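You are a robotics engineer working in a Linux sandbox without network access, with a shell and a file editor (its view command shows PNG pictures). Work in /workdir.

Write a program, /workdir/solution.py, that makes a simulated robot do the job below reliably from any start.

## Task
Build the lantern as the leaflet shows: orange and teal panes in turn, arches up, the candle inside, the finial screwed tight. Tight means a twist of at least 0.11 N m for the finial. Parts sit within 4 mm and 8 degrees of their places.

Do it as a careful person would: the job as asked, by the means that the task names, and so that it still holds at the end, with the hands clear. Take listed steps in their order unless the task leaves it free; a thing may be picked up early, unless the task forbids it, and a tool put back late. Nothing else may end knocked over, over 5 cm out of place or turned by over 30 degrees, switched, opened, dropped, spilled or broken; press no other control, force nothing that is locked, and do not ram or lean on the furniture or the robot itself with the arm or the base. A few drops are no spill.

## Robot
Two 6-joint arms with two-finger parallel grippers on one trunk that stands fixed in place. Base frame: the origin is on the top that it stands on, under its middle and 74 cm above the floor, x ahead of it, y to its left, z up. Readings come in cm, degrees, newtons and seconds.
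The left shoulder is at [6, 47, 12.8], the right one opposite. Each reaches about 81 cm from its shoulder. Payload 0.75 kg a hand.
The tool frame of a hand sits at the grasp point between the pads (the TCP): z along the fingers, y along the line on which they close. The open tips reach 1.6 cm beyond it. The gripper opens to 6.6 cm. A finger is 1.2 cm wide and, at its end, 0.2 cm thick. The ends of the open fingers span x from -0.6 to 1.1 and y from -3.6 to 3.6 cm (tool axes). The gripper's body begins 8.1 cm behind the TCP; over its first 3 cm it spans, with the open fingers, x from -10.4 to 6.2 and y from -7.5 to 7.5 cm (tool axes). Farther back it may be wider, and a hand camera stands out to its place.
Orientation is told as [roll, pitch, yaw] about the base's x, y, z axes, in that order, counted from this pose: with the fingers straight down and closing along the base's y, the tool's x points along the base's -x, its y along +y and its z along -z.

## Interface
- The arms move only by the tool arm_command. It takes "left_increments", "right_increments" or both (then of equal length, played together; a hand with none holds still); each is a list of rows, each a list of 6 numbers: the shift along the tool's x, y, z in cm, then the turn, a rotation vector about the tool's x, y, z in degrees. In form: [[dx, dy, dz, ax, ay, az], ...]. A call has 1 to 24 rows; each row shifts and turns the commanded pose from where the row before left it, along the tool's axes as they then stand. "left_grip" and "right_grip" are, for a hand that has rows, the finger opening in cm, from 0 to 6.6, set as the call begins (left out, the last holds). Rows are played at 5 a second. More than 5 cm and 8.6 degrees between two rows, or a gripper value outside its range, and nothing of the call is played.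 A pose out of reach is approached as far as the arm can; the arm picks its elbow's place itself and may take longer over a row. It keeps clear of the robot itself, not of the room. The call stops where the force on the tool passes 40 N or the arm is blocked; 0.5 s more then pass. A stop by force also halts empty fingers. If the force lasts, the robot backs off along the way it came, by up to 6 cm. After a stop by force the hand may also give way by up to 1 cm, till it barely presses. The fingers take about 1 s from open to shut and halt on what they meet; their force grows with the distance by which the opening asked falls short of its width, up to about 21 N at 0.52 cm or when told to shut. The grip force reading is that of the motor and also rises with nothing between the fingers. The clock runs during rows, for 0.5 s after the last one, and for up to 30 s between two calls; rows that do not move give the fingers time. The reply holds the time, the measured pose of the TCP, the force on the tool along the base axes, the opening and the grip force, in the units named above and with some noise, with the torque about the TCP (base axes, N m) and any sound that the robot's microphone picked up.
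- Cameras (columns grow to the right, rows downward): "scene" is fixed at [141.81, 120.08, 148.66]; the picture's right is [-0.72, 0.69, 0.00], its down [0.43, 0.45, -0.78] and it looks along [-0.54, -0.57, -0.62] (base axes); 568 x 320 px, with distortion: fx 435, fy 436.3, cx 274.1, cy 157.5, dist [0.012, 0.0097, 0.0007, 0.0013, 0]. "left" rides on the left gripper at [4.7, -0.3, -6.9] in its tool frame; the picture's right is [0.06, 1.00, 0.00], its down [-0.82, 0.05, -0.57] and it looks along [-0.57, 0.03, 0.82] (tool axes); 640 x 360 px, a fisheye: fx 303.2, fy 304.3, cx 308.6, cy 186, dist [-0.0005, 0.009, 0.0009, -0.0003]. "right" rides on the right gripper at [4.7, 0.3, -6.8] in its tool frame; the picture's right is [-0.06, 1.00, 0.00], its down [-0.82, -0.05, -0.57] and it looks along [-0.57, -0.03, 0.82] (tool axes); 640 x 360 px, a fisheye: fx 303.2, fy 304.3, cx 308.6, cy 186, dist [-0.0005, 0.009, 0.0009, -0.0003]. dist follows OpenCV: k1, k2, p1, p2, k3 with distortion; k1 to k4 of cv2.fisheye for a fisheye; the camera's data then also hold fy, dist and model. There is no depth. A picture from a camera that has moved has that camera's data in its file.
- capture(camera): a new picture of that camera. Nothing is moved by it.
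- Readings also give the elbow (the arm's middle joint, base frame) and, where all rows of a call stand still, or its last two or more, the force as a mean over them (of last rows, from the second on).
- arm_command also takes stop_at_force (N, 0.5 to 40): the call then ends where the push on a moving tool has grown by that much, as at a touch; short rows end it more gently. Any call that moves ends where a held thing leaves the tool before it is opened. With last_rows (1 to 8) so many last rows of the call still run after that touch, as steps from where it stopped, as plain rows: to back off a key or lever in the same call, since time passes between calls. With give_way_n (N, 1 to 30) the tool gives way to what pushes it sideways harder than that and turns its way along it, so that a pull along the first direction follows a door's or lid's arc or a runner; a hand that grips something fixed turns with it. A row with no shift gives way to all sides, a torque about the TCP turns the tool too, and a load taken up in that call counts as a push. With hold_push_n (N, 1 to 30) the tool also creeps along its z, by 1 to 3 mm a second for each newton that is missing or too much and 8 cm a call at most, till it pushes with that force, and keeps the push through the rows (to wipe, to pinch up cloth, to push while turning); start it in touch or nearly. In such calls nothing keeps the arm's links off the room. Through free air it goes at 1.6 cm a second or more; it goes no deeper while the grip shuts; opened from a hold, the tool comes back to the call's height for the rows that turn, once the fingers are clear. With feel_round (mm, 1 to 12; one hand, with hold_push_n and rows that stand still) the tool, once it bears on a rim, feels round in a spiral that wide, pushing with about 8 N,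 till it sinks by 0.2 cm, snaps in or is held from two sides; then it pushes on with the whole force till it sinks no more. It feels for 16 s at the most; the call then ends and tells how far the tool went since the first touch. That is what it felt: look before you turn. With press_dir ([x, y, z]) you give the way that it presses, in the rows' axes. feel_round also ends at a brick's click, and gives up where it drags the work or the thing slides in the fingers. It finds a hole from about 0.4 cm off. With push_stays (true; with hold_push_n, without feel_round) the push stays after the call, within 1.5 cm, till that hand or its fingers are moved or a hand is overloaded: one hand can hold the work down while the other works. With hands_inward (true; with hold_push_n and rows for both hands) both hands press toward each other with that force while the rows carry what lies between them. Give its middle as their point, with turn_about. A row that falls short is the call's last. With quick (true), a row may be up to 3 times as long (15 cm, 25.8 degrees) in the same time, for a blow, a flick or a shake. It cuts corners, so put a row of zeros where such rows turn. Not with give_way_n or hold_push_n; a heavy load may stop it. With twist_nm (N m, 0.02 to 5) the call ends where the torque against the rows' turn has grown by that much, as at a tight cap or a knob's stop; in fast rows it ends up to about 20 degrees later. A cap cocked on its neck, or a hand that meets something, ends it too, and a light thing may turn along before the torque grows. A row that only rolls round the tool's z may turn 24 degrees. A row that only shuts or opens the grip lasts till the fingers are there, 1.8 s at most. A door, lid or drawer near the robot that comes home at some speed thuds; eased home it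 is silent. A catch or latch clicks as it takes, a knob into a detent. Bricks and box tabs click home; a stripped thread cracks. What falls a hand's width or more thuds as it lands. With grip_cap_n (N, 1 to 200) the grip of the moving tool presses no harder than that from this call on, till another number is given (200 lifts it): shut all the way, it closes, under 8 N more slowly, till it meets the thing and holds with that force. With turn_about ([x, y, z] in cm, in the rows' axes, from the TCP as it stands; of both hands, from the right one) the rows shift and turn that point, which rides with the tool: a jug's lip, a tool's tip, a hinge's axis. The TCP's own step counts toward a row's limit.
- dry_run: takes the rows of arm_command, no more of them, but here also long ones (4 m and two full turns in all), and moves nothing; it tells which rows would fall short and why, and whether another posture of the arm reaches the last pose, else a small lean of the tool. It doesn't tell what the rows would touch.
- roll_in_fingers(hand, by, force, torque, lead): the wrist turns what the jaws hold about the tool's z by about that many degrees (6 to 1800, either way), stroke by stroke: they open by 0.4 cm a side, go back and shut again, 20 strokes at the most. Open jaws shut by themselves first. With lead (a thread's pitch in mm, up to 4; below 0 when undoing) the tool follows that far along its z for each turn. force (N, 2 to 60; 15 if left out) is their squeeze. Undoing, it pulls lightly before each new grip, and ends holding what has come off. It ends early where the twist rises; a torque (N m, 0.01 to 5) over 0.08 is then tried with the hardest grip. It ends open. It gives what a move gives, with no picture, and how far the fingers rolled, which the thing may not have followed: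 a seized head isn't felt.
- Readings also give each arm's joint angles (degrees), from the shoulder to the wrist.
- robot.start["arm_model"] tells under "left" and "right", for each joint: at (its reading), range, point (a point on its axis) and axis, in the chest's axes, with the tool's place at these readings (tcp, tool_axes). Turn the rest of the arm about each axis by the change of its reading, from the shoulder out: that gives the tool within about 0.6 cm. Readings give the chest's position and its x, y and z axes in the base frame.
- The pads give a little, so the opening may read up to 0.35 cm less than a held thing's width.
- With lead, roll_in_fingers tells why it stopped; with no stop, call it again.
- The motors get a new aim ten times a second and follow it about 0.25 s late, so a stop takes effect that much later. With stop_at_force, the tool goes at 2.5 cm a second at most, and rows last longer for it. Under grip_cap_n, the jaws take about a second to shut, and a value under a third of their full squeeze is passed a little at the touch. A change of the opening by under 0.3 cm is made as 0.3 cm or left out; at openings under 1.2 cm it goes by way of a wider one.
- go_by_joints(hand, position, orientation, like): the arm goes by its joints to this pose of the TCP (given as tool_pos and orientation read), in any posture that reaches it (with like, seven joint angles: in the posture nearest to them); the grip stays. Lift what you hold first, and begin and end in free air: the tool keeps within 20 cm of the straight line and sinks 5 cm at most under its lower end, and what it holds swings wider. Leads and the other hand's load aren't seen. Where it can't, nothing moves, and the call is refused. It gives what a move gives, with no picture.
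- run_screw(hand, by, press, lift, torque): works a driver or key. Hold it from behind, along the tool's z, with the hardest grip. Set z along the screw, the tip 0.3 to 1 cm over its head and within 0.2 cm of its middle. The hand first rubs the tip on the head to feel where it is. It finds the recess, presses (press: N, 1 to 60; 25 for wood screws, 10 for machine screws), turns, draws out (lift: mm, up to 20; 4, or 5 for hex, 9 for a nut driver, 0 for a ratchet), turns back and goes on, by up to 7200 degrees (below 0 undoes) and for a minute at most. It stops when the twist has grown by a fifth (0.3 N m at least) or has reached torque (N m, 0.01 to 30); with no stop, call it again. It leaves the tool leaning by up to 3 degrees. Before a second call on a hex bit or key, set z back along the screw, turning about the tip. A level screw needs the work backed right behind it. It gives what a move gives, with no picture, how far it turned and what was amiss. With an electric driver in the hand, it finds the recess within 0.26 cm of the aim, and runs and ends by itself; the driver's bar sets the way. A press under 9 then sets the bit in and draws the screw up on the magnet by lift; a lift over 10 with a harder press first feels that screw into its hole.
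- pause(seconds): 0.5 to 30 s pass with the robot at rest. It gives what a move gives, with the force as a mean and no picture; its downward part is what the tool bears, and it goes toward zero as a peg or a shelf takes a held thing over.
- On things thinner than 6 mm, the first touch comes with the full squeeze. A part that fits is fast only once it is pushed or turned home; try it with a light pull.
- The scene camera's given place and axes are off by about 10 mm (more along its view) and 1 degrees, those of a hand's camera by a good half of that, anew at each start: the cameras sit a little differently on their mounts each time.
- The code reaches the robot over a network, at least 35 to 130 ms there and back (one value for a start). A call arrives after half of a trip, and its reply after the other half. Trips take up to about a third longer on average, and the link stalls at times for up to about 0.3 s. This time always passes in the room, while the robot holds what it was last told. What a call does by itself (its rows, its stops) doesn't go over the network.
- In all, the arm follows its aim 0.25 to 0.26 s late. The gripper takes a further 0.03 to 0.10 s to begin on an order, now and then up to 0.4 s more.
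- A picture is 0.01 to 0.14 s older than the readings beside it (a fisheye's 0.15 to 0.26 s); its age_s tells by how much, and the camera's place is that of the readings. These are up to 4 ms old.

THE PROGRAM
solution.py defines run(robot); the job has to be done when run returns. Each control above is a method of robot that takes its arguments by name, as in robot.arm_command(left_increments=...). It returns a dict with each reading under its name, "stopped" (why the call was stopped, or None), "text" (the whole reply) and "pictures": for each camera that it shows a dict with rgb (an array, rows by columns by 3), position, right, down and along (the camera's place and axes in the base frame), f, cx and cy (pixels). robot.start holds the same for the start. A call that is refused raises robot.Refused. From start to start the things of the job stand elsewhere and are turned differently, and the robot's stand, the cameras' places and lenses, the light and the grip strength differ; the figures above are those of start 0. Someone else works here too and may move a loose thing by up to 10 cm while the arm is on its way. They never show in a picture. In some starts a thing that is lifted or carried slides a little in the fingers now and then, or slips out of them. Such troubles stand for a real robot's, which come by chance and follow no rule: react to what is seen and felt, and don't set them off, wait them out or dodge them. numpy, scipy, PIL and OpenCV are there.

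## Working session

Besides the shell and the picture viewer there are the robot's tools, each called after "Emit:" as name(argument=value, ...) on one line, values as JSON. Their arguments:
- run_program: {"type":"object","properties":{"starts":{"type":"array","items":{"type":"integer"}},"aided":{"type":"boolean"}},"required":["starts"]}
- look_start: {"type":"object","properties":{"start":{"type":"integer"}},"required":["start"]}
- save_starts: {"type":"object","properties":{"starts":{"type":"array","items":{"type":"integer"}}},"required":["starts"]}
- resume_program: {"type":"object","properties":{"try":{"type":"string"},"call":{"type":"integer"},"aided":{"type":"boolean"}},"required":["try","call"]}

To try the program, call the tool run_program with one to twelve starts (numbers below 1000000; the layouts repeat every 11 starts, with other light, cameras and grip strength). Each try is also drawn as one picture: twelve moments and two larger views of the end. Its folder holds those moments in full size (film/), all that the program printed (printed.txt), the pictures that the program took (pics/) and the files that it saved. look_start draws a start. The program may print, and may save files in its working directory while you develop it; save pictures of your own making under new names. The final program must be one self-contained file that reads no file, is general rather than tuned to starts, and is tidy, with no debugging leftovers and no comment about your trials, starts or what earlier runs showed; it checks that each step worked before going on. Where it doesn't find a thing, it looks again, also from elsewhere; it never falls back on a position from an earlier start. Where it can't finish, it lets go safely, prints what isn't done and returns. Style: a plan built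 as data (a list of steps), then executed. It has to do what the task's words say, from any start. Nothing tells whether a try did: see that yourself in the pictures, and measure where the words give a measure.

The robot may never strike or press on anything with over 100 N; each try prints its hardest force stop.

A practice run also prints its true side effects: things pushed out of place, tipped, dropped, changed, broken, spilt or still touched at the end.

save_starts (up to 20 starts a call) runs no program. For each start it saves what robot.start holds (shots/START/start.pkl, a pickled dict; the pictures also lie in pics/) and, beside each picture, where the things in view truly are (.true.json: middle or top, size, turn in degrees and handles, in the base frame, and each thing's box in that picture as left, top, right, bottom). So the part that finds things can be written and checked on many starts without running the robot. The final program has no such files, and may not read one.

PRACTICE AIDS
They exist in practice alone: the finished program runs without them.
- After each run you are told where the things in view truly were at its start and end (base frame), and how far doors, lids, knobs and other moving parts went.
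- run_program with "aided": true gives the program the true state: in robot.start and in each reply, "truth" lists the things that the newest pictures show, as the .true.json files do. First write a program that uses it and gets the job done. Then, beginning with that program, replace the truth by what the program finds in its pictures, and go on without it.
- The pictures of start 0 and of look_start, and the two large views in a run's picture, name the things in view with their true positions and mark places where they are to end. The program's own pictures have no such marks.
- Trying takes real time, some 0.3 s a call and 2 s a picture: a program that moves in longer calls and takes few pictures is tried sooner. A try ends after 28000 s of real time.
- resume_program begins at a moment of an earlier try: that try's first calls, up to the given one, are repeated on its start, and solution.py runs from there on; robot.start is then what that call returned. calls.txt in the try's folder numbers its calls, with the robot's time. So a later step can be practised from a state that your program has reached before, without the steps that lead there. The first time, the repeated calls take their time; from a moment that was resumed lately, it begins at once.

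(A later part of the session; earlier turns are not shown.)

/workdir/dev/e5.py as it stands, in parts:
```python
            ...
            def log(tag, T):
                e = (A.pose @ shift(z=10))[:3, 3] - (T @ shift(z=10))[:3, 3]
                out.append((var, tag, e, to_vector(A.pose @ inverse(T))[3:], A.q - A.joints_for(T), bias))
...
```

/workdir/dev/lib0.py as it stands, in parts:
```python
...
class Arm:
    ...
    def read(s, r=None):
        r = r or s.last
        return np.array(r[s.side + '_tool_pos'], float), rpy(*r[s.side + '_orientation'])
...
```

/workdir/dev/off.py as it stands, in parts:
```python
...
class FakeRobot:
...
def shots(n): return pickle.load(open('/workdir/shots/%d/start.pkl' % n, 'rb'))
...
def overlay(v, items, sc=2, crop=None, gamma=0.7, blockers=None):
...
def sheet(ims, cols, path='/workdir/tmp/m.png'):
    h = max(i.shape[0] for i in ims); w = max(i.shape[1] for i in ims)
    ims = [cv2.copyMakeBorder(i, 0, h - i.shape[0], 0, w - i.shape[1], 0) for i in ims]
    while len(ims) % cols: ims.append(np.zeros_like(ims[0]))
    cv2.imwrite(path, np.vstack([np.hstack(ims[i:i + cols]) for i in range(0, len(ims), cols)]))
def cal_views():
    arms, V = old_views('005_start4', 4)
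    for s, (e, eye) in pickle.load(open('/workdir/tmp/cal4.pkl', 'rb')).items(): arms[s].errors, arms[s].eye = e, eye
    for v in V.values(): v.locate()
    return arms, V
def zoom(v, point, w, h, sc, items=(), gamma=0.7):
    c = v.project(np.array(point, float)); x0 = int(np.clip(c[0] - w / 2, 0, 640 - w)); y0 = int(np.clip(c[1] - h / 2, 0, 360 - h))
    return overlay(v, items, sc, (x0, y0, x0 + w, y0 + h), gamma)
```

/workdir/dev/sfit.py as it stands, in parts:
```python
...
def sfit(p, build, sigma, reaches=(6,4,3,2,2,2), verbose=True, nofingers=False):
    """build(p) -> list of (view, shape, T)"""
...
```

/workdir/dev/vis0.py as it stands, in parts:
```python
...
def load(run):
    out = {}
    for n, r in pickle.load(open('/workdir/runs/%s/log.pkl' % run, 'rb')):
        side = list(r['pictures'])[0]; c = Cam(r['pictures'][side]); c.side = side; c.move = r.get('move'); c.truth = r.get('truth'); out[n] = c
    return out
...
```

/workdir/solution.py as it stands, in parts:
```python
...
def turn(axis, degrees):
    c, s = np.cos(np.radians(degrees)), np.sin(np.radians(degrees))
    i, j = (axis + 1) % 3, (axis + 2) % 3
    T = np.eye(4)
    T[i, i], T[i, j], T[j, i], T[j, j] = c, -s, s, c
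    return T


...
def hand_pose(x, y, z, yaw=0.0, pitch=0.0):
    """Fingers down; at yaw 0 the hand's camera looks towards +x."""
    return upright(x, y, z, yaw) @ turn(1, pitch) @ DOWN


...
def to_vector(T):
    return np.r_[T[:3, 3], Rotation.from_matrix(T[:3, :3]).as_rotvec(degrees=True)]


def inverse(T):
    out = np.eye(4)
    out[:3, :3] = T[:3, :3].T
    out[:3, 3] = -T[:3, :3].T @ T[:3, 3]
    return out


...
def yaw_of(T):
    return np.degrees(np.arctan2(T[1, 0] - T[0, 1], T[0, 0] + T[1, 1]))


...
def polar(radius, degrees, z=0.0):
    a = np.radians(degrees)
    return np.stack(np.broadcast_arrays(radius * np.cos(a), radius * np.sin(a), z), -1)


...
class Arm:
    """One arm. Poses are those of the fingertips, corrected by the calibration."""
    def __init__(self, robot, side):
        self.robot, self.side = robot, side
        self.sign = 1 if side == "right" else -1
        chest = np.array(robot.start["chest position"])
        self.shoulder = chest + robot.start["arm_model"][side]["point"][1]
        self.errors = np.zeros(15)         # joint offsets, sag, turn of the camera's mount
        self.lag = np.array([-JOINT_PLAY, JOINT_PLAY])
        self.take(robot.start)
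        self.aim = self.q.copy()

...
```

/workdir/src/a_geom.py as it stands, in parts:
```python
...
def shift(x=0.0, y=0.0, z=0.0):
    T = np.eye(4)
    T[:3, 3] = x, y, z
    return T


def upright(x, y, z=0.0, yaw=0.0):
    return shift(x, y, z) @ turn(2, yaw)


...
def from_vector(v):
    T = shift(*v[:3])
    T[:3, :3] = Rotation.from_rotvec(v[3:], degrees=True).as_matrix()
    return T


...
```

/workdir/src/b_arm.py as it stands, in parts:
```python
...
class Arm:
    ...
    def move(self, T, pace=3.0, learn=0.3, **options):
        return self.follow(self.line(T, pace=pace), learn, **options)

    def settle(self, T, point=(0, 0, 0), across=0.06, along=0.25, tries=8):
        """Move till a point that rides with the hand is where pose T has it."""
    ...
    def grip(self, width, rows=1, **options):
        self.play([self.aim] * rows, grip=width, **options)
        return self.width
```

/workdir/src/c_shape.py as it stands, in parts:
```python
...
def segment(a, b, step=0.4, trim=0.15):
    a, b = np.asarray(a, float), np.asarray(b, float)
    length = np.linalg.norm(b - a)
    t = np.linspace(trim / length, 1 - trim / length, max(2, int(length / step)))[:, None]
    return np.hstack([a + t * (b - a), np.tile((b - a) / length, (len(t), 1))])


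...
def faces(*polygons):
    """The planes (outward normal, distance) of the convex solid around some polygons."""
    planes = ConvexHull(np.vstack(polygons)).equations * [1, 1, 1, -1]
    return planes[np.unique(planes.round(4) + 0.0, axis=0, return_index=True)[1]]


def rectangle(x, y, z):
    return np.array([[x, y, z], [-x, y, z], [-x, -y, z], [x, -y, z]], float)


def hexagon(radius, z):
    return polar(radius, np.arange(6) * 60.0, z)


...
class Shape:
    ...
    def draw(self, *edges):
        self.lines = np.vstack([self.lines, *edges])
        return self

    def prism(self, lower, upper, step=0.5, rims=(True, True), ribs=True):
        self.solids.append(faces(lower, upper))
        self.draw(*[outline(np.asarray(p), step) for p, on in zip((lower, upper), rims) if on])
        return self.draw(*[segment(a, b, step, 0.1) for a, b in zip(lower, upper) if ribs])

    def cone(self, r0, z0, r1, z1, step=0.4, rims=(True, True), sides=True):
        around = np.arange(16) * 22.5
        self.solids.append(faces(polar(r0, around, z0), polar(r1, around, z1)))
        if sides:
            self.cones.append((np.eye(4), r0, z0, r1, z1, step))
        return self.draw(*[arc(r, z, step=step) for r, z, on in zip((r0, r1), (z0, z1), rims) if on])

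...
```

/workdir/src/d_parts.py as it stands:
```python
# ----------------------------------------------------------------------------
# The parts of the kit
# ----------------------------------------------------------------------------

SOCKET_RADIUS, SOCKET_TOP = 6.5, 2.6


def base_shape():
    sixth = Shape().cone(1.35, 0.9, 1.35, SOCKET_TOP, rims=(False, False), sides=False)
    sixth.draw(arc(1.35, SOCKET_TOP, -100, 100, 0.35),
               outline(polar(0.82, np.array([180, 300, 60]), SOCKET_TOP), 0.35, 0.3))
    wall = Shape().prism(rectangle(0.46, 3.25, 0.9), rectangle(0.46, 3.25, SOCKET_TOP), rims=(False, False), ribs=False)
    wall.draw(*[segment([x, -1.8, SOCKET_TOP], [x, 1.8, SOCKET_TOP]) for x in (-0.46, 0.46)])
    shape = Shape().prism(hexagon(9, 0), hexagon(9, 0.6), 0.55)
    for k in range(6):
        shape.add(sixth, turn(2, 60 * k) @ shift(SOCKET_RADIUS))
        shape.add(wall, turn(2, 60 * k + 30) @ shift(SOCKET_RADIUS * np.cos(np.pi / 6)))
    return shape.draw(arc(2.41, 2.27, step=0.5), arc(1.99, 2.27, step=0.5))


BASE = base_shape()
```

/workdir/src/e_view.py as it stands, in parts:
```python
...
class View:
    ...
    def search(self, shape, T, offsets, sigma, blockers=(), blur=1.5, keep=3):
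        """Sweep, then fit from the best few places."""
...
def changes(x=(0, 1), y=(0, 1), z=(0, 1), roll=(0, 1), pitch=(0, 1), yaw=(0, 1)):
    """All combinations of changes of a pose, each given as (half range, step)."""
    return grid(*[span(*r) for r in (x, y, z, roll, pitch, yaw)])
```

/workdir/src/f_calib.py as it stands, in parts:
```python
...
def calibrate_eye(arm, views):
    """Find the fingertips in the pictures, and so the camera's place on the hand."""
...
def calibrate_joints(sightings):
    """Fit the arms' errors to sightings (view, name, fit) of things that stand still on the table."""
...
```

View /workdir/tmp/m.png

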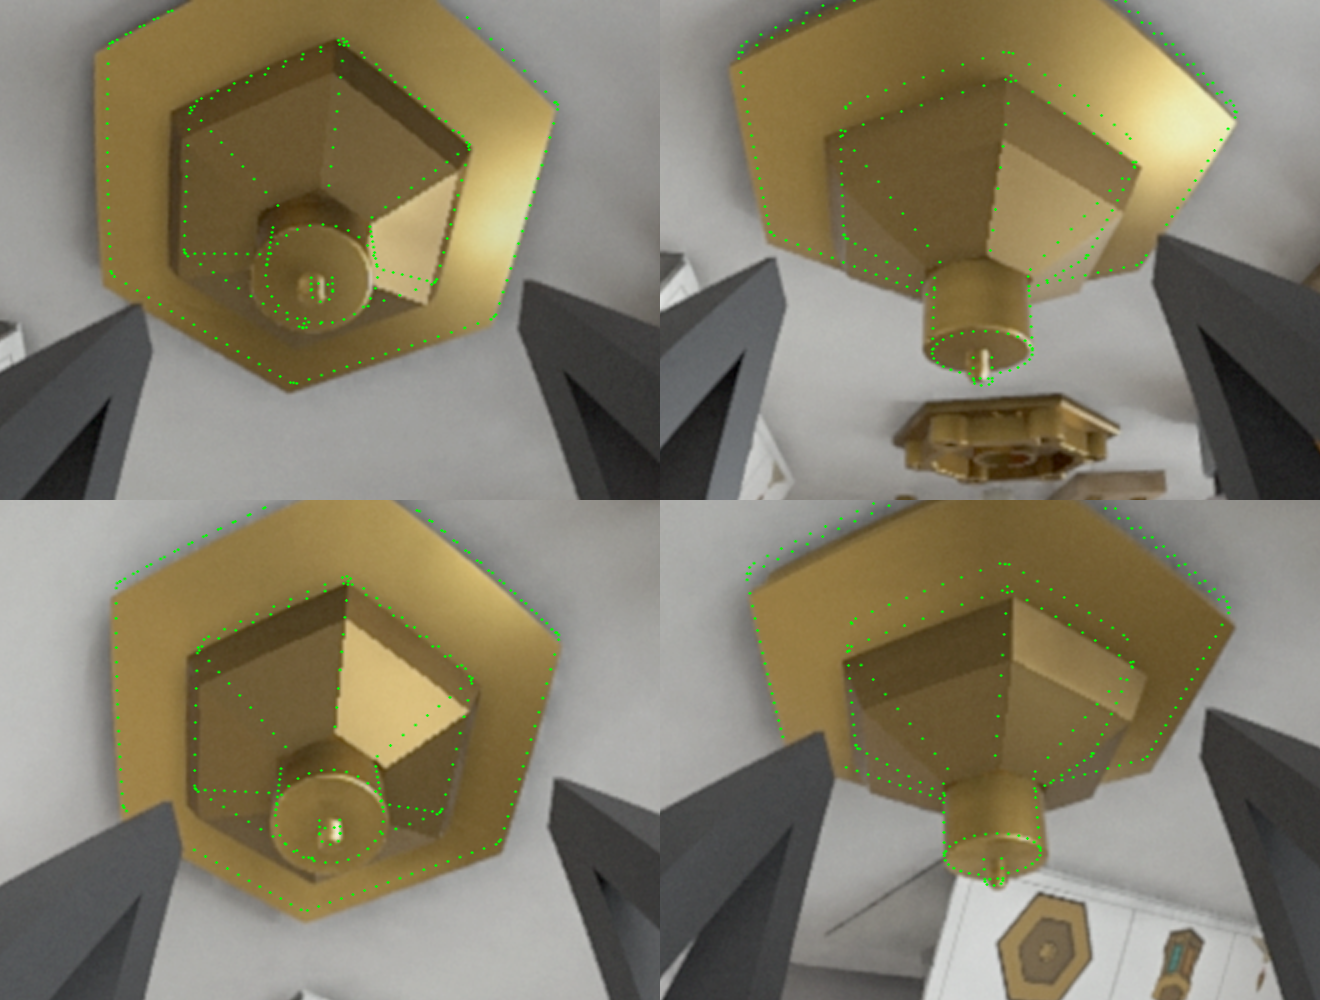

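```bash
cd /workdir && cat > tmp/t.py <<'E'
exec(open('dev/off.py').read()); exec(open('dev/sfit.py').read())
arms,V=cal_views()
def roof(z0,z1,r,zb,r2,z2,zc0,rc,zc1,rs,R0):
    R=8.5;zs=8.1;rp=1.4
    s=Shape().prism(hexagon(R0,z0),hexagon(R,z1),ribs=False).prism(hexagon(r,zb),hexagon(r2,z2),rims=(True,False)).prism(hexagon(r2,z2),hexagon(rp,zc0),rims=(True,False))
    s.solids.append(faces(hexagon(R,z1),hexagon(r,zb+.001)))
    return s.cone(rc,zc0-.3,rc,zc1,.3,rims=(False,True)).cone(rs,zc1,rs,zs,.2,rims=(False,True))
p0=[0.6,1.2,5.1,1.5,4.9,3.1,5.2,1.5,7.3,.3,8.5]
names=['rr%02d'%i for i in range(6)]; T0=upright(21.25,-26.4,0,-100)
def build(p):
    B=roof(*p[:11]); return [(V[n],B,T0@from_vector(p[11:17])@from_vector(p[17+6*i:23+6*i])) for i,n in enumerate(names)]
p,s=sfit(p0+[0]*6*7,build,[1]*11+[1,1,.3,.3,.3,2]+[.1,.1,.1,.2,.2,.2]*6,reaches=(10,8,6,4,3,2,2))
print(p[:17],s[:17])
ims=[zoom(v,(21.1,-26.4,4),330,250,1.5,[(sh,T)]) for v,sh,T in build(p)[:3]]
def candle(r,h): return Shape().cone(r,0,r,h,.3)
names=['lc0','lc2','g50']; T0=upright(20,26.3)
def build(p): return [(V[n],candle(*p[:2]),T0@shift(*p[2:5])@from_vector(p[5+6*i:11+6*i])) for i,n in enumerate(names)]
p,s=sfit([1.9,5.8]+[0]*21,build,[.01,1,1,1,.2]+[.1,.1,.1,.2,.2,.2]*3,reaches=(12,10,8,6,4,3,2,2));print(p[:5],s[:5])
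ims+=[zoom(v,(19.7,26.3,4),198,150,2.5,[(sh,T)]) for v,sh,T in build(p)[:3]]
def fin(r,h,rn,zn,rb,zb): return Shape().cone(r,0,r,h,.2).cone(r,h,rn,zn,rims=(0,0),sides=False).cone(rn,zn,rb,zb,.2,rims=(0,0)).cone(rb,zb,.05,3.8,.2,rims=(0,0))
names=['lf0','lf1','lf2','lc1']; T0=upright(30.7,29.3)
def build(p): return [(V[n],fin(*p[:6]),T0@shift(*p[6:9])@from_vector(p[9+6*i:15+6*i])) for i,n in enumerate(names)]
p,s=sfit([1.35,1.4,.55,1.7,.95,2.4]+[0]*27,build,[.1,.5,.3,.3,.3,.3,1,1,.2]+[.1,.1,.1,.2,.2,.2]*4,reaches=(14,12,10,8,6,4,3,2,2));print(p[:9],s[:9])
ims+=[zoom(v,(30.4,29.3,2),198,150,2.5,[(sh,T)]) for v,sh,T in build(p)[:3]]
sheet(ims,3)
E
python3 tmp/t.py
```

```text
share 0.727 n 2204 med 0.254
[ 1.217  1.216  5.316  2.341  5.311  2.349  5.97   1.499  7.216  0.173  8.5   -0.214  0.329  0.043  0.138 -0.093  0.476] [0.026 0.026 0.006 0.027 0.005 0.027 0.044 0.005 0.025 0.011 1.    0.041 0.041 0.047 0.092 0.091 0.1  ]
share 0.606 n 284 med 0.325
[ 1.891  5.582 -0.263  0.259 -0.247] [0.008 0.05  0.059 0.067 0.096]
share 0.836 n 329 med 0.346
[ 1.314  1.34   0.63   1.667  0.965  2.46  -0.42   0.276  0.027] [0.008 0.013 0.117 0.277 0.014 0.029 0.053 0.055 0.067]
```

View /workdir/tmp/m.png

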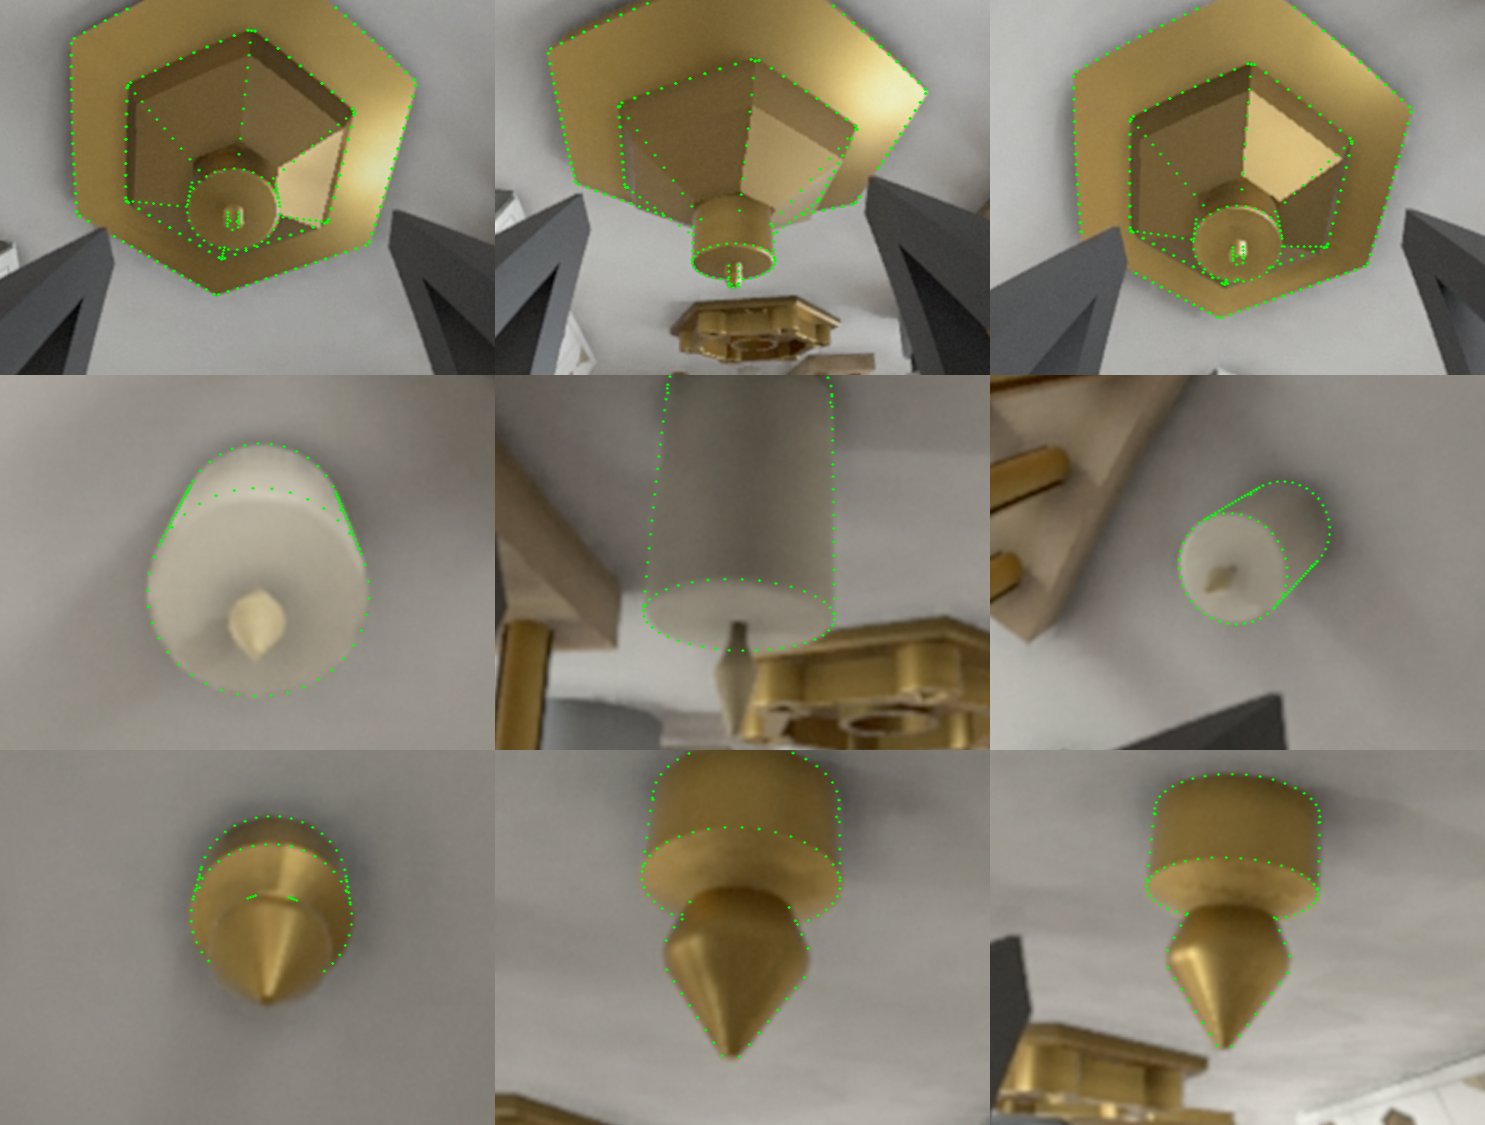

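```bash
cd /workdir && python3 - <<'E'
s=open('tmp/t.py').read()
s=s[:s.index('def candle')]
s=s.replace('p0=[0.6,1.2,5.1,1.5,4.9,3.1,5.2,1.5,7.3,.3,8.5]','p0=[0.0,1.2,5.32,2.34,4.5,3.9,5.3,1.5,7.22,.27,8.0]').replace('T0=upright(21.25,-26.4,0,-100)','T0=upright(21.25,-26.4,0,-100)@upright(-.21,.33,0,.47)').replace('reaches=(10,8,6,4,3,2,2)','reaches=(6,5,4,3,2,2)').replace('[1]*11','[.01]+[.5]*10')
s+='sheet(ims,3)'
open('tmp/t.py','w').write(s)
E
python3 tmp/t.py; ls runs/004_start4/pics runs/005_start4/pics | head -40; head -5 runs/005_start4/calls.txt; python3 - <<'E'
import json,glob
for n in range(11):
    t=json.load(open(sorted(glob.glob('/workdir/shots/%d/pics/*scene*.true.json'%n))[0]))
    t=t if isinstance(t,list) else t.get('things',t)
    import pickle
    print(n,[(x['name'][:12],x.get('centre'),x.get('yaw')) for x in t if 'base' in x['name'] or 'roof' in x['name']])
E
```

```text
share 0.841 n 1675 med 0.211
[-0.003  1.431  5.31   2.48   4.5    3.97   5.67   1.497  7.413  0.304  8.    -0.006  0.013 -0.161 -0.005 -0.121  0.006] [0.01  0.02  0.006 0.021 0.5   0.019 0.028 0.005 0.02  0.009 0.5   0.041 0.041 0.045 0.093 0.093 0.102]
runs/004_start4/pics:
000_left.json
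000_left.png
000_right.json
000_right.png
000_scene.json
000_scene.png
002_right.json
002_right.png
004_right.json
004_right.png
007_right.json
007_right.png
009_right.json
009_right.png
011_right.json
011_right.png
014_right.json
014_right.png
017_left.json
017_left.png
020_left.json
020_left.png
022_left.json
022_left.png
027_right.json
027_right.png
030_right.json
030_right.png
032_right.json
032_right.png
036_right.json
036_right.png
039_right.json
039_right.png
042_right.json
042_right.png
045_right.json
045_right.png
047_right.json
1 1.2 s arm_command
2 3.3 s arm_command
3 3.4 s capture
4 5.1 s arm_command
5 5.2 s capture
0 [('lantern base', [18.3, -3.8, 1.3], 104.0), ('lantern roof', [5.7, 22.6, 4.1], 88.0)]
1 [('lantern base', [17.4, -2.2, 1.3], 56.0), ('lantern roof', [2.8, 20.0, 4.1], 93.0)]
2 [('lantern base', [14.7, -7.2, 1.3], 86.0), ('lantern roof', [2.3, 24.1, 4.1], 77.0)]
3 [('lantern base', [15.0, 4.0, 1.3], -89.0), ('lantern roof', [30.1, -23.0, 4.1], -69.0)]
4 [('lantern base', [19.5, 3.9, 1.3], -113.0), ('lantern roof', [21.1, -26.4, 4.1], -100.0)]
5 [('lantern base', [17.7, 3.1, 1.3], -123.0), ('lantern roof', [23.0, -20.0, 4.1], -82.0)]
6 [('lantern base', [15.9, -3.9, 1.3], 75.0), ('lantern roof', [5.4, 21.7, 4.1], 93.0)]
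7 [('lantern base', [18.4, 3.3, 1.3], 116.0), ('lantern roof', [5.9, 26.2, 4.1], 92.0)]
8 [('lantern base', [18.8, -1.1, 1.3], 94.0), ('lantern roof', [8.7, 24.2, 4.1], 74.0)]
9 [('lantern base', [15.0, -5.7, 1.3], 92.0), ('lantern roof', [7.7, 15.3, 4.1], 94.0)]
10 [('lantern base', [19.6, -4.1, 1.3], 71.0), ('lantern roof', [3.0, 21.2, 4.1], 87.0)]
```

View /workdir/tmp/m.png

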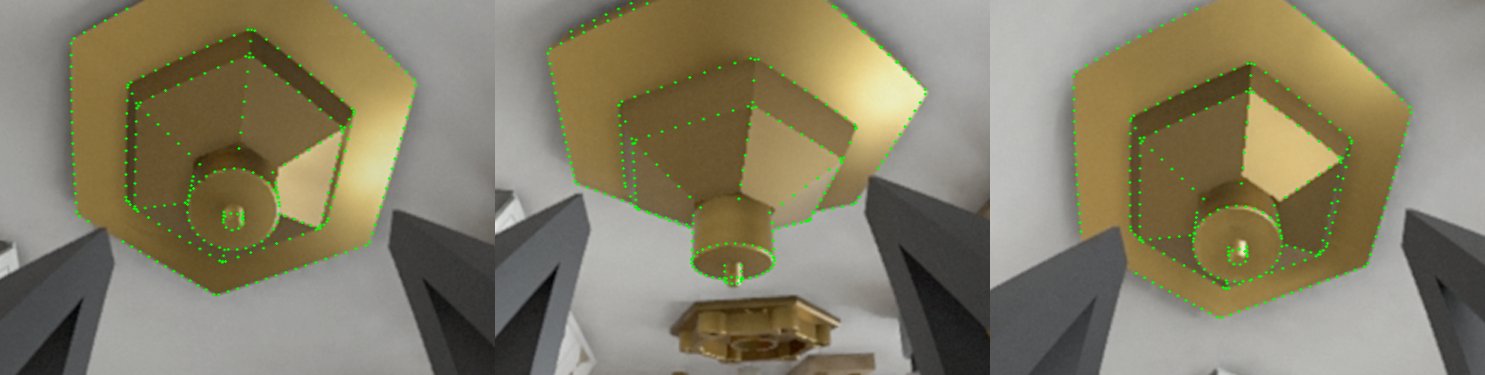

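```bash
cd /workdir
cat > tmp/t.py <<'E'
exec(open('dev/off.py').read())
L=pickle.load(open('runs/004_start4/log.pkl','rb'))
print([n for n,r in L])
ims=[]
for n,r in L:
    if n.startswith('pane'):
        p=list(r['pictures'].values())[0]; print(n,p['position'],p['along'])
        ims.append(cv2.resize(np.clip(255*(p['rgb'][:,:,::-1]/255.)**.7,0,255).astype(np.uint8),None,fx=1.25,fy=1.25,interpolation=cv2.INTER_CUBIC))
print([t for t in r['truth'] if 'pane' in t['name']])
sheet(ims,2)
E
python3 tmp/t.py
```

```text
['c01', 'c11', 'c21', 'c02', 'c12', 'c22', 'c00', 'c10', 'c20', 'base1', 'base2', 'base3', 'roof1', 'roof2', 'pane1', 'pane2', 'pane3']
pane1 [  1.2  -22.74  23.36] [ 0.116  0.575 -0.81 ]
pane2 [ -2.35 -13.42  20.82] [ 0.577 -0.099 -0.811]
pane3 [  0.2  -13.38  21.85] [ 0.265 -0.07  -0.962]Traceback (most recent call last):
  File "/workdir/tmp/t.py", line 9, in <module>
    print([t for t in r['truth'] if 'pane' in t['name']])
                      ~^^^^^^^^^
KeyError: 'truth'
```

View /workdir/tmp/m.png

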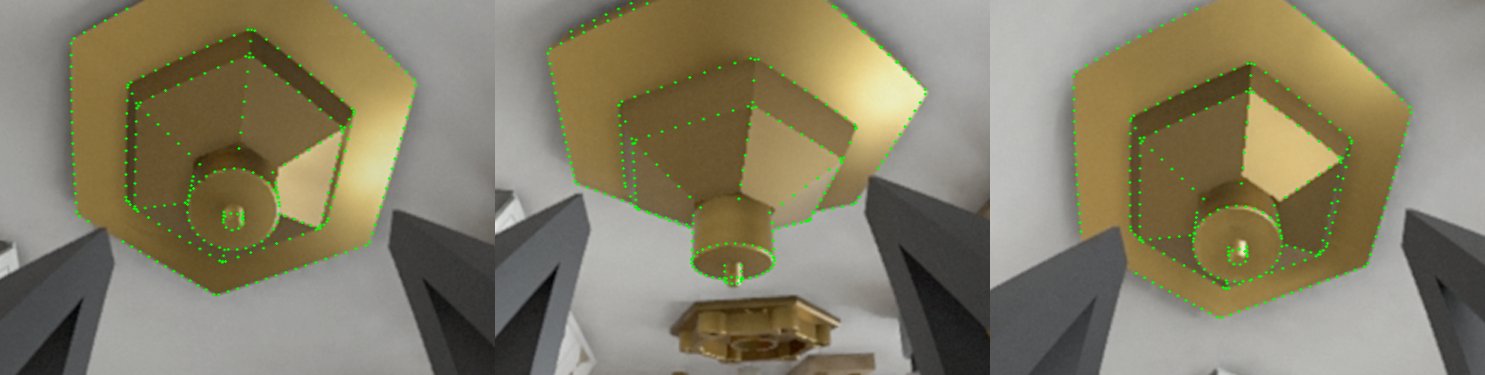

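```bash
cd /workdir && sed -i '/r\[.truth.\]/d' tmp/t.py && python3 tmp/t.py >/dev/null; python3 - <<'E'
import json,glob
t=json.load(open(sorted(glob.glob('/workdir/shots/0/pics/*scene*.true.json'))[0]))
t=t if isinstance(t,list) else t.get('things',t)
for x in t:
    if 'post' not in x['name'] or 'block' in x['name']: print({k:v for k,v in x.items() if k!='box'})
E
```

```text
{'name': 'lantern base', 'centre': [18.3, -3.8, 1.3], 'size': [18.0, 15.6, 2.6], 'yaw': 104.0, 'tilt': 0, 'foot_top_z': [0.0, 2.6]}
{'name': 'orange pane', 'centre': [28.2, 15.8, 5.9], 'size': [5.7, 0.3, 10.8], 'yaw': -173.0, 'tilt': 0, 'foot_top_z': [0.5, 11.3]}
{'name': 'orange pane', 'centre': [27.8, 19.4, 5.9], 'size': [5.7, 0.3, 10.8], 'yaw': -173.0, 'tilt': 0, 'foot_top_z': [0.5, 11.3]}
{'name': 'orange pane', 'centre': [27.4, 23.0, 5.9], 'size': [5.7, 0.3, 10.8], 'yaw': -173.0, 'tilt': 0, 'foot_top_z': [0.5, 11.3]}
{'name': 'teal pane', 'centre': [26.9, 26.5, 5.9], 'size': [5.7, 0.3, 10.8], 'yaw': -173.0, 'tilt': 0, 'foot_top_z': [0.5, 11.3]}
{'name': 'teal pane', 'centre': [26.5, 30.1, 5.9], 'size': [5.7, 0.3, 10.8], 'yaw': -173.0, 'tilt': 0, 'foot_top_z': [0.5, 11.3]}
{'name': 'teal pane', 'centre': [26.0, 33.7, 5.9], 'size': [5.7, 0.3, 10.8], 'yaw': -173.0, 'tilt': 0, 'foot_top_z': [0.5, 11.3]}
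{'name': 'lantern roof', 'centre': [5.7, 22.6, 4.1], 'size': [17.0, 14.7, 8.1], 'yaw': 88.0, 'tilt': 0, 'foot_top_z': [0.0, 8.1]}
{'name': 'finial', 'centre': [16.6, -33.1, 1.9], 'size': [2.7, 2.7, 3.8], 'yaw': 88.0, 'tilt': 0, 'foot_top_z': [0.0, 3.8]}
{'name': 'post block', 'centre': [27.5, -28.0, 1.2], 'size': [15.0, 9.6, 2.4], 'yaw': 71.0, 'tilt': 0, 'foot_top_z': [0.0, 2.4]}
```

View /workdir/tmp/m.png

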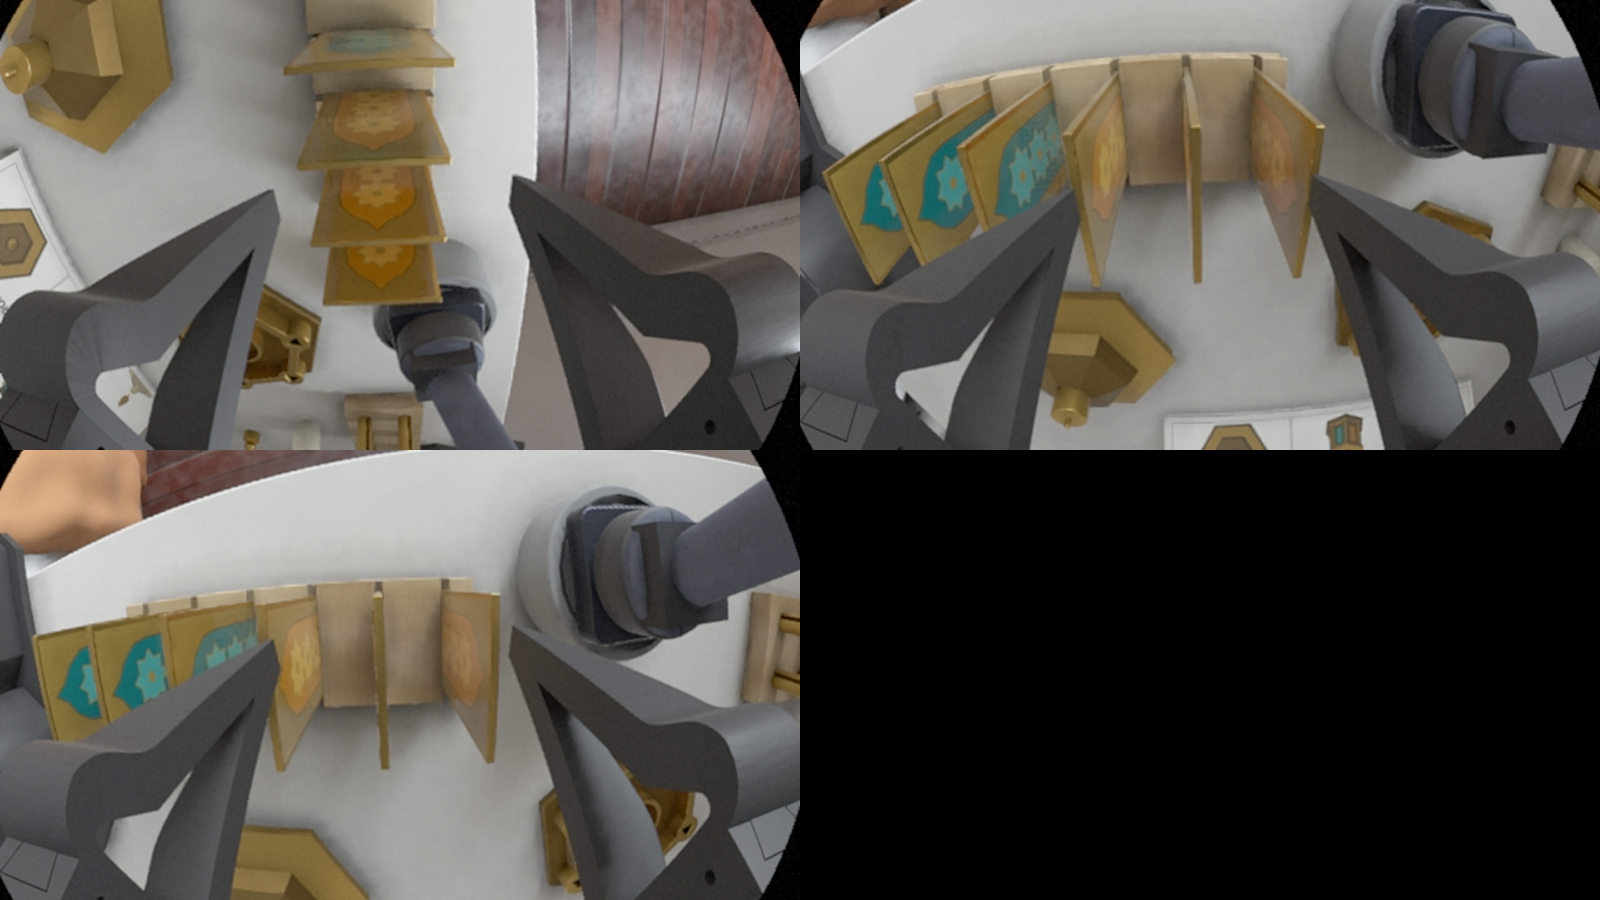

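```bash
cd /workdir && python3 - <<'E'
s=open('src/d_parts.py').read()
i=s.index('BASE = base_shape()')
s=s[:i]+'''def post_shape():
    third = Shape().draw(arc(0.89, POST_HEIGHT, 12, 108, 0.22),
                         segment([0.34, -0.19, POST_HEIGHT], [0.34, 0.19, POST_HEIGHT], 0.15, 0.1))
    for y in (-0.19, 0.19):
        third.draw(segment([0.34, y, POST_HEIGHT], [0.87, y, POST_HEIGHT], 0.15, 0.1),
                   segment([0.87, y, PEG], [0.87, y, POST_HEIGHT], 0.7, 0.4))
    shape = Shape().cone(0.89, PEG, 0.89, POST_HEIGHT, 0.5, rims=(False, False))
    for k in range(3):
        shape.add(third.draw(arc(0.89, PEG, 14, 106, 0.22)) if k == 0 else third, turn(2, 120 * k))
    return shape


def box_shape(x, y, z, step=0.5):
    return Shape().prism(rectangle(x / 2, y / 2, 0), rectangle(x / 2, y / 2, z), step)


def roof_shape():
    shape = Shape().prism(hexagon(8, 0), hexagon(8.5, 1.43), ribs=False)
    shape.solids.append(faces(hexagon(8.5, 1.43), hexagon(5.31, 2.48)))
    shape.prism(hexagon(5.31, 2.48), hexagon(4.5, 3.97))
    shape.prism(hexagon(4.5, 3.97), hexagon(1.4, 5.67), rims=(False, False))
    return shape.cone(1.5, 5.4, 1.5, COLLAR_TOP, 0.3, (False, True)).cone(0.3, COLLAR_TOP, 0.3, 8.1, 0.2, (False, True))


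def finial_shape():
    shape = Shape().cone(1.32, 0, 1.32, 1.35, 0.2).cone(1.32, 1.35, 0.63, 1.67, rims=(False, False), sides=False)
    return shape.cone(0.63, 1.67, 0.965, 2.46, 0.2, (False, False)).cone(0.965, 2.46, 0.05, 3.8, 0.2, (False, False))


BASE, POST, ROOF, FINIAL = base_shape(), post_shape(), roof_shape(), finial_shape()
CANDLE = Shape().cone(1.9, 0, 1.9, 5.7, 0.3)
PANE, BLOCK, RACK = box_shape(5.7, 0.3, PANE_HEIGHT, 0.35), box_shape(9.6, 15, 2.4), box_shape(7, 21.2, 2.1)
BLOCK_SEATS = [shift(x, y, 0.7) for x in (-2.5, 2.5) for y in (-5, 0, 5)]
RACK_SEATS = [shift(0, y, 0.5) for y in np.arange(-9, 10, 3.6)]
SOCKETS = [turn(2, 60 * k) @ shift(SOCKET_RADIUS, 0, SOCKET_TOP - PEG) for k in range(6)]
SLOTS = [turn(2, 60 * k + 30) @ shift(SOCKET_RADIUS * np.cos(np.pi / 6), 0, SOCKET_TOP) @ turn(2, 90) for k in range(6)]


'''
s=s.replace('SOCKET_RADIUS, SOCKET_TOP = 6.5, 2.6','SOCKET_RADIUS, SOCKET_TOP = 6.5, 2.6\nPOST_HEIGHT, PEG, PANE_HEIGHT, COLLAR_TOP = 12.7, 1.9, 10.8, 7.41')
open('src/d_parts.py','w').write(s)
E
cat > dev/log.py <<'E'


# ---- development harness ----
import pickle, copy, traceback, time
np.set_printoptions(suppress=True, precision=2, linewidth=170)
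LOG = dict(calls=[], views=[], states=[])
class Proxy:
    def __init__(s, robot, first=0): s._r, s.n = robot, first; s.start, s.Refused = robot.start, robot.Refused
    def __getattr__(s, name):
        def call(**kw):
            r = getattr(s._r, name)(**kw); s.n += 1
            LOG['calls'].append((s.n, name, kw, {k: v for k, v in r.items() if k != 'pictures'}))
            s.last = r
            return r
        return call
_init, _fit = View.__init__, View.fit
def _init2(self, picture, arm):
    _init(self, picture, arm)
    self.rec = dict(n=getattr(arm.robot, 'n', 0), side=arm.side, q=self.q, width=self.width, errors=arm.errors.copy(), eye=arm.eye.copy(), fits=[],
                    pic={k: v for k, v in picture.items() if k != 'rgb'}, truth=getattr(arm.robot, 'last', {}).get('truth'))
    LOG['views'].append(self.rec)
def _fit2(self, shape, T, *a, **k):
    f = _fit(self, shape, T, *a, **k)
    name = [n for n, s in globals().items() if s is shape]
    self.rec['fits'].append((name[0] if name else getattr(shape, 'name', None), inverse(self.camera) @ f.pose, f.share, f.count))
    return f
View.__init__, View.fit = _init2, _fit2
def dump(): pickle.dump(LOG, open('log.pkl', 'wb'))
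E
cat >> dev/off.py <<'E'
def load(run):
    """views of a logged run, by call number"""
    run = glob.glob('/workdir/runs/%03d_*' % run)[0]; L = pickle.load(open(run + '/log.pkl', 'rb')); rb = FakeRobot(shots(0))
    if L.get('start'): rb = FakeRobot(L['start'])
    class VS(dict):
        def __missing__(s, n):
            r = recs[n]; a = Arm(FakeRobot(shots(0)), r['side']); a.q, a.width, a.errors, a.eye = r['q'], r['width'], r['errors'], r['eye']
            if 'shoulder' in r: a.shoulder = r['shoulder']
            v = View(dict(r['pic'], rgb=cv2.imread('%s/pics/%03d_%s.png' % (run, n, r['side']))[:, :, ::-1].copy()), a); v.rec = r; s[n] = v
            return v
    recs = {r['n']: r for r in L['views']}; V = VS(); V.ns = sorted(recs); V.recs = recs
    return L, V
def fitted(v, last=True):
    F = [f for f in v.rec['fits'] if f[0] in globals()]
    best = {}
    for f in F: best[f[0], tuple(np.round((v.camera @ f[1])[:2, 3] / 2.5))] = f
    return [(globals()[f[0]], v.camera @ f[1]) for f in best.values()]
def show(V, ns, cols=2, sc=1.25, crop=None, fits=True):
    ims = []
    for n in ns:
        im = overlay(V[n], fitted(V[n]) if fits else [], sc, crop).copy()
        cv2.putText(im, '%d ' % n + ' '.join('%s %.2f' % (f[0], f[2]) for f in V[n].rec['fits'][-3:]), (3, 14), 0, 0.45, (0, 255, 255), 1); ims.append(im)
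    sheet(ims, cols)
E
sed -i "s/fits=\[\],$/fits=[], shoulder=arm.shoulder,/" dev/log.py
cat > dev/e7.py <<'E'
def look(arm):
    return View(arm.robot.capture(camera=arm.side)['pictures'][arm.side], arm)
def truth(robot, name):
    return [(t['centre'], t['yaw'], t['tilt'], t['foot_top_z']) for t in robot.last.get('truth', []) if name in t['name']]
def run(robot):
    try:
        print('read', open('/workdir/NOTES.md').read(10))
    except Exception as e: print('no read', e)
    robot = Proxy(robot)
    try: main(robot)
    except Exception: traceback.print_exc(); print(traceback.format_exc())
    finally: dump()
def main(robot):
    L, R = Arm(robot, 'left'), Arm(robot, 'right')
    base = upright(19.5, 3.9, 0, -113); S = []
    for A in (L, R): calibrate_eye(A, [View(robot.start['pictures'][A.side], A)])
    for A in (L, R): A.move(hand_pose(22, -28 * A.sign, 22, 0))
    for A in (R, L):
        s = A.sign; A.move(hand_pose(20, -8 * s, 20, 0))
        for yaw, d, z in [(0, 4, 14), (70, 2, 7), (140, 4, 14), (140, 2, 7), (70, 5, 15), (0, 2, 7)]:
            c = base[:3, 3] - polar(d, yaw * s)
            A.move(hand_pose(c[0], c[1], z, yaw * s), still=1); v = look(A)
            f = v.search(BASE, base, changes((2, .25), (2, .25), (1, .5), yaw=(4, 2)), [2, 2, 2, 4, 4, 4], blur=2.5, keep=1)
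            print(A.side, round(f.share, 2), to_vector(f.pose)); S.append((v, 'base', f))
        if A is R: A.move(hand_pose(20, -8 * s, 20, 0)); A.move(hand_pose(22, -28 * s, 22, 0))
    P, r = calibrate_joints(S); base = P['base']; print(to_vector(base), L.errors, R.errors)
    # move the base
    A = L; yaw = -60
    A.move(hand_pose(*base[:2, 3], 7, yaw), still=1); v = look(A); f = v.fit(BASE, base, [1, 1, 1, 2, 2, 2]); print(f.share, to_vector(f.pose))
    G = hand_pose(0, 0, 1.2, yaw - yaw_of(f.pose))
    A.grip(6.0); print(A.settle(f.pose @ shift(z=2) @ G)); A.move(f.pose @ G, pace=1); print('down', to_vector(inverse(f.pose @ G) @ A.pose))
    print(A.grip(0, rows=5), A.reply['left_grip_force'], to_vector(inverse(f.pose @ G) @ A.pose))
    A.move(shift(z=1) @ A.pose, still=1); v = look(A); f = v.fit(BASE, A.pose @ inverse(G), [1, 1, 1, 4, 4, 4]); print(f.share, to_vector(f.pose), truth(robot, 'base'))
    G = inverse(f.pose) @ A.pose
    goal = upright(17, -1.5, 0, -103 + 60 * 0)
    A.move(shift(z=1) @ goal @ G, pace=1.5); A.settle(shift(z=.5) @ goal @ G); A.move(shift(z=-.1) @ goal @ G, pace=1); A.grip(6.2, rows=4)
    A.move(shift(z=8) @ A.pose, still=1); v = look(A); f = v.fit(BASE, goal, [1, 1, 1, 4, 4, 4]); print(f.share, to_vector(f.pose), truth(robot, 'base')); base = f.pose
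    # post
    post = upright(11.5, 30.1, .7, -7); yaw = -30
    A.move(hand_pose(17, 5, 18, yaw)); A.move(hand_pose(11.5, 30.1, 16, yaw), still=1, grip=3.6); v = look(A)
    full = Shape().add(BLOCK)
    for s in BLOCK_SEATS: full.add(POST, s)
    f = v.search(full, upright(8.3, 25.4, 0, -7), changes((1.5, .2), (1.5, .2), (.8, .4), yaw=(4, 2)), [2, 2, 2, 3, 3, 3], blur=2.5); print('block', f.share, to_vector(f.pose))
    f = v.fit(POST, f.pose @ BLOCK_SEATS[5], [.2, .2, .1, 1, 1, 5]); print('post', f.share, to_vector(f.pose)); post = f.pose
    G = hand_pose(0, 0, POST_HEIGHT - 3, yaw - yaw_of(post))
    print(A.settle(post @ shift(z=4) @ G)); A.move(post @ G, pace=1); print(A.settle(post @ G))
    print(A.grip(0, rows=5), A.reply['left_grip_force'], to_vector(inverse(post @ G) @ A.pose))
    for dz in (0, 1, 2, 12):
        if dz: A.move(shift(z=dz) @ A.pose, pace=1.5, still=1)
        v = look(A); f = v.fit(POST, A.pose @ inverse(G), [.3, .3, .3, 3, 3, 5]); print('held', f.share, to_vector(inverse(A.pose @ inverse(G)) @ f.pose), A.width)
    G = inverse(f.pose) @ A.pose
    # show it to the other hand
    A.move(upright(25, 5, 12, 0) @ turn(2, -7) @ G); 
    R.move(hand_pose(25, -12, 14, 90, -10)); R.move(hand_pose(25, -3, 9, 90, -30), still=1); look(R)
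    R.move(hand_pose(25, -2, 9, 90, -45), still=1); look(R)
    A.move(upright(25, 5, 12, 0) @ turn(2, -47) @ G, still=1); look(R); v = look(A)
    f = v.fit(POST, A.pose @ inverse(G), [.3, .3, .3, 3, 3, 5]); print('held', f.share, to_vector(inverse(A.pose @ inverse(G)) @ f.pose), A.width)
    R.move(hand_pose(25, -14, 16, 90, -10)); R.move(hand_pose(22, -28, 22, 0))
    print('state', robot.n, repr(L.errors), repr(base))
E
cat src/*.py dev/log.py dev/e7.py > solution.py; python3 -c "import solution"
```

```text
(no output)
```

Emit:
run_program(starts=[4], aided=true)

```text
start 4: the program ran to its end; ended at 0 s after 0 calls; force stops 0; side effects: none; picture: runs/012_start4/film.png
truly, at the start (base frame, cm): lantern base middle [19.5, 3.9, 1.3], turned -113.0 degrees; lantern post middle [6.3, 30.7, 7.1], turned -7.0 degrees; orange pane middle [2.7, -10.3, 5.9], turned -7.0 degrees; lantern post middle [5.6, 25.7, 7.1], turned -7.0 degrees; orange pane middle [2.2, -13.9, 5.9], turned -7.0 degrees; lantern post middle [5.0, 20.8, 7.1], turned -7.0 degrees; orange pane middle [1.8, -17.4, 5.9], turned -7.0 degrees; lantern post middle [11.3, 30.1, 7.1], turned -7.0 degrees; teal pane middle [1.3, -21.0, 5.9], turned -7.0 degrees; lantern post middle [10.6, 25.1, 7.1], turned -7.0 degrees; teal pane middle [0.8, -24.6, 5.9], turned -7.0 degrees; lantern post middle [10.0, 20.1, 7.1], turned -7.0 degrees; teal pane middle [0.4, -28.2, 5.9], turned -7.0 degrees; battery candle middle [19.7, 26.3, 3.9], turned -114.0 degrees; lantern roof middle [21.1, -26.4, 4.1], turned -100.0 degrees; finial middle [30.4, 29.3, 1.9], turned -112.0 degrees
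truly, at the end (base frame, cm): lantern base middle [19.5, 3.9, 1.3], turned -113.0 degrees; lantern post middle [6.3, 30.7, 7.1], turned -7.0 degrees; orange pane middle [2.7, -10.3, 5.9], turned -7.0 degrees; lantern post middle [5.6, 25.7, 7.1], turned -7.0 degrees; orange pane middle [2.2, -13.9, 5.9], turned -7.0 degrees; lantern post middle [5.0, 20.8, 7.1], turned -7.0 degrees; orange pane middle [1.8, -17.4, 5.9], turned -7.0 degrees; lantern post middle [11.3, 30.1, 7.1], turned -7.0 degrees; teal pane middle [1.3, -21.0, 5.9], turned -7.0 degrees; lantern post middle [10.6, 25.1, 7.1], turned -7.0 degrees; teal pane middle [0.8, -24.6, 5.9], turned -7.0 degrees; lantern post middle [10.0, 20.1, 7.1], turned -7.0 degrees; teal pane middle [0.4, -28.2, 5.9], turned -7.0 degrees; battery candle middle [19.7, 26.3, 3.9], turned -114.0 degrees; lantern roof middle [21.1, -26.4, 4.1], turned -100.0 degrees; finial middle [30.4, 29.3, 1.9], turned -112.0 degrees
read # NOTES (d
Traceback (most recent call last):
  File "solution.py", line 646, in run
    try: main(robot)
         ~~~~^^^^^^^
  File "solution.py", line 652, in main
    for A in (L, R): calibrate_eye(A, [View(robot.start['pictures'][A.side], A)])
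                                       ~~~~^^^^^^^^^^^^^^^^^^^^^^^^^^^^^^^^^^^^
  File "solution.py", line 628, in _init2
    pic={k: v for k, v in picture.items() if k != 'rgb'}, truth=getattr(arm.robot, 'last', {}).get('truth'))
                                                                ^^^^^^^^^^^^^^^^^^^^^^^^^^^^^^^^^^
AttributeError: 'function' object has no attribute 'get'
Traceback (most recent call last):
  File "solution.py", line 646, in run
    try: main(robot)
         ~~~~^^^^^^^
  File "solution.py", line 652, in main
    for A in (L, R): calibrate_eye(A, [View(robot.start['pictures'][A.side], A)])
                                       ~~~~^^^^^^^^^^^^^^^^^^^^^^^^^^^^^^^^^^^^
  File "solution.py", line 628, in _init2
    pic={k: v for k, v in picture.items() if k != 'rgb'}, truth=getattr(arm.robot, 'last', {}).get('truth'))
                                                                ^^^^^^^^^^^^^^^^^^^^^^^^^^^^^^^^^^
AttributeError: 'function' object has no attribute 'get'
```

```bash
cd /workdir && sed -i 's/s._r, s.n = robot, first;/s._r, s.n, s.last = robot, first, robot.start;/' dev/log.py && sed -i 's/except Exception: traceback.print_exc(); print/except Exception: print/' dev/e7.py && cat src/*.py dev/log.py dev/e7.py > solution.py
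```

```text
(no output)
```

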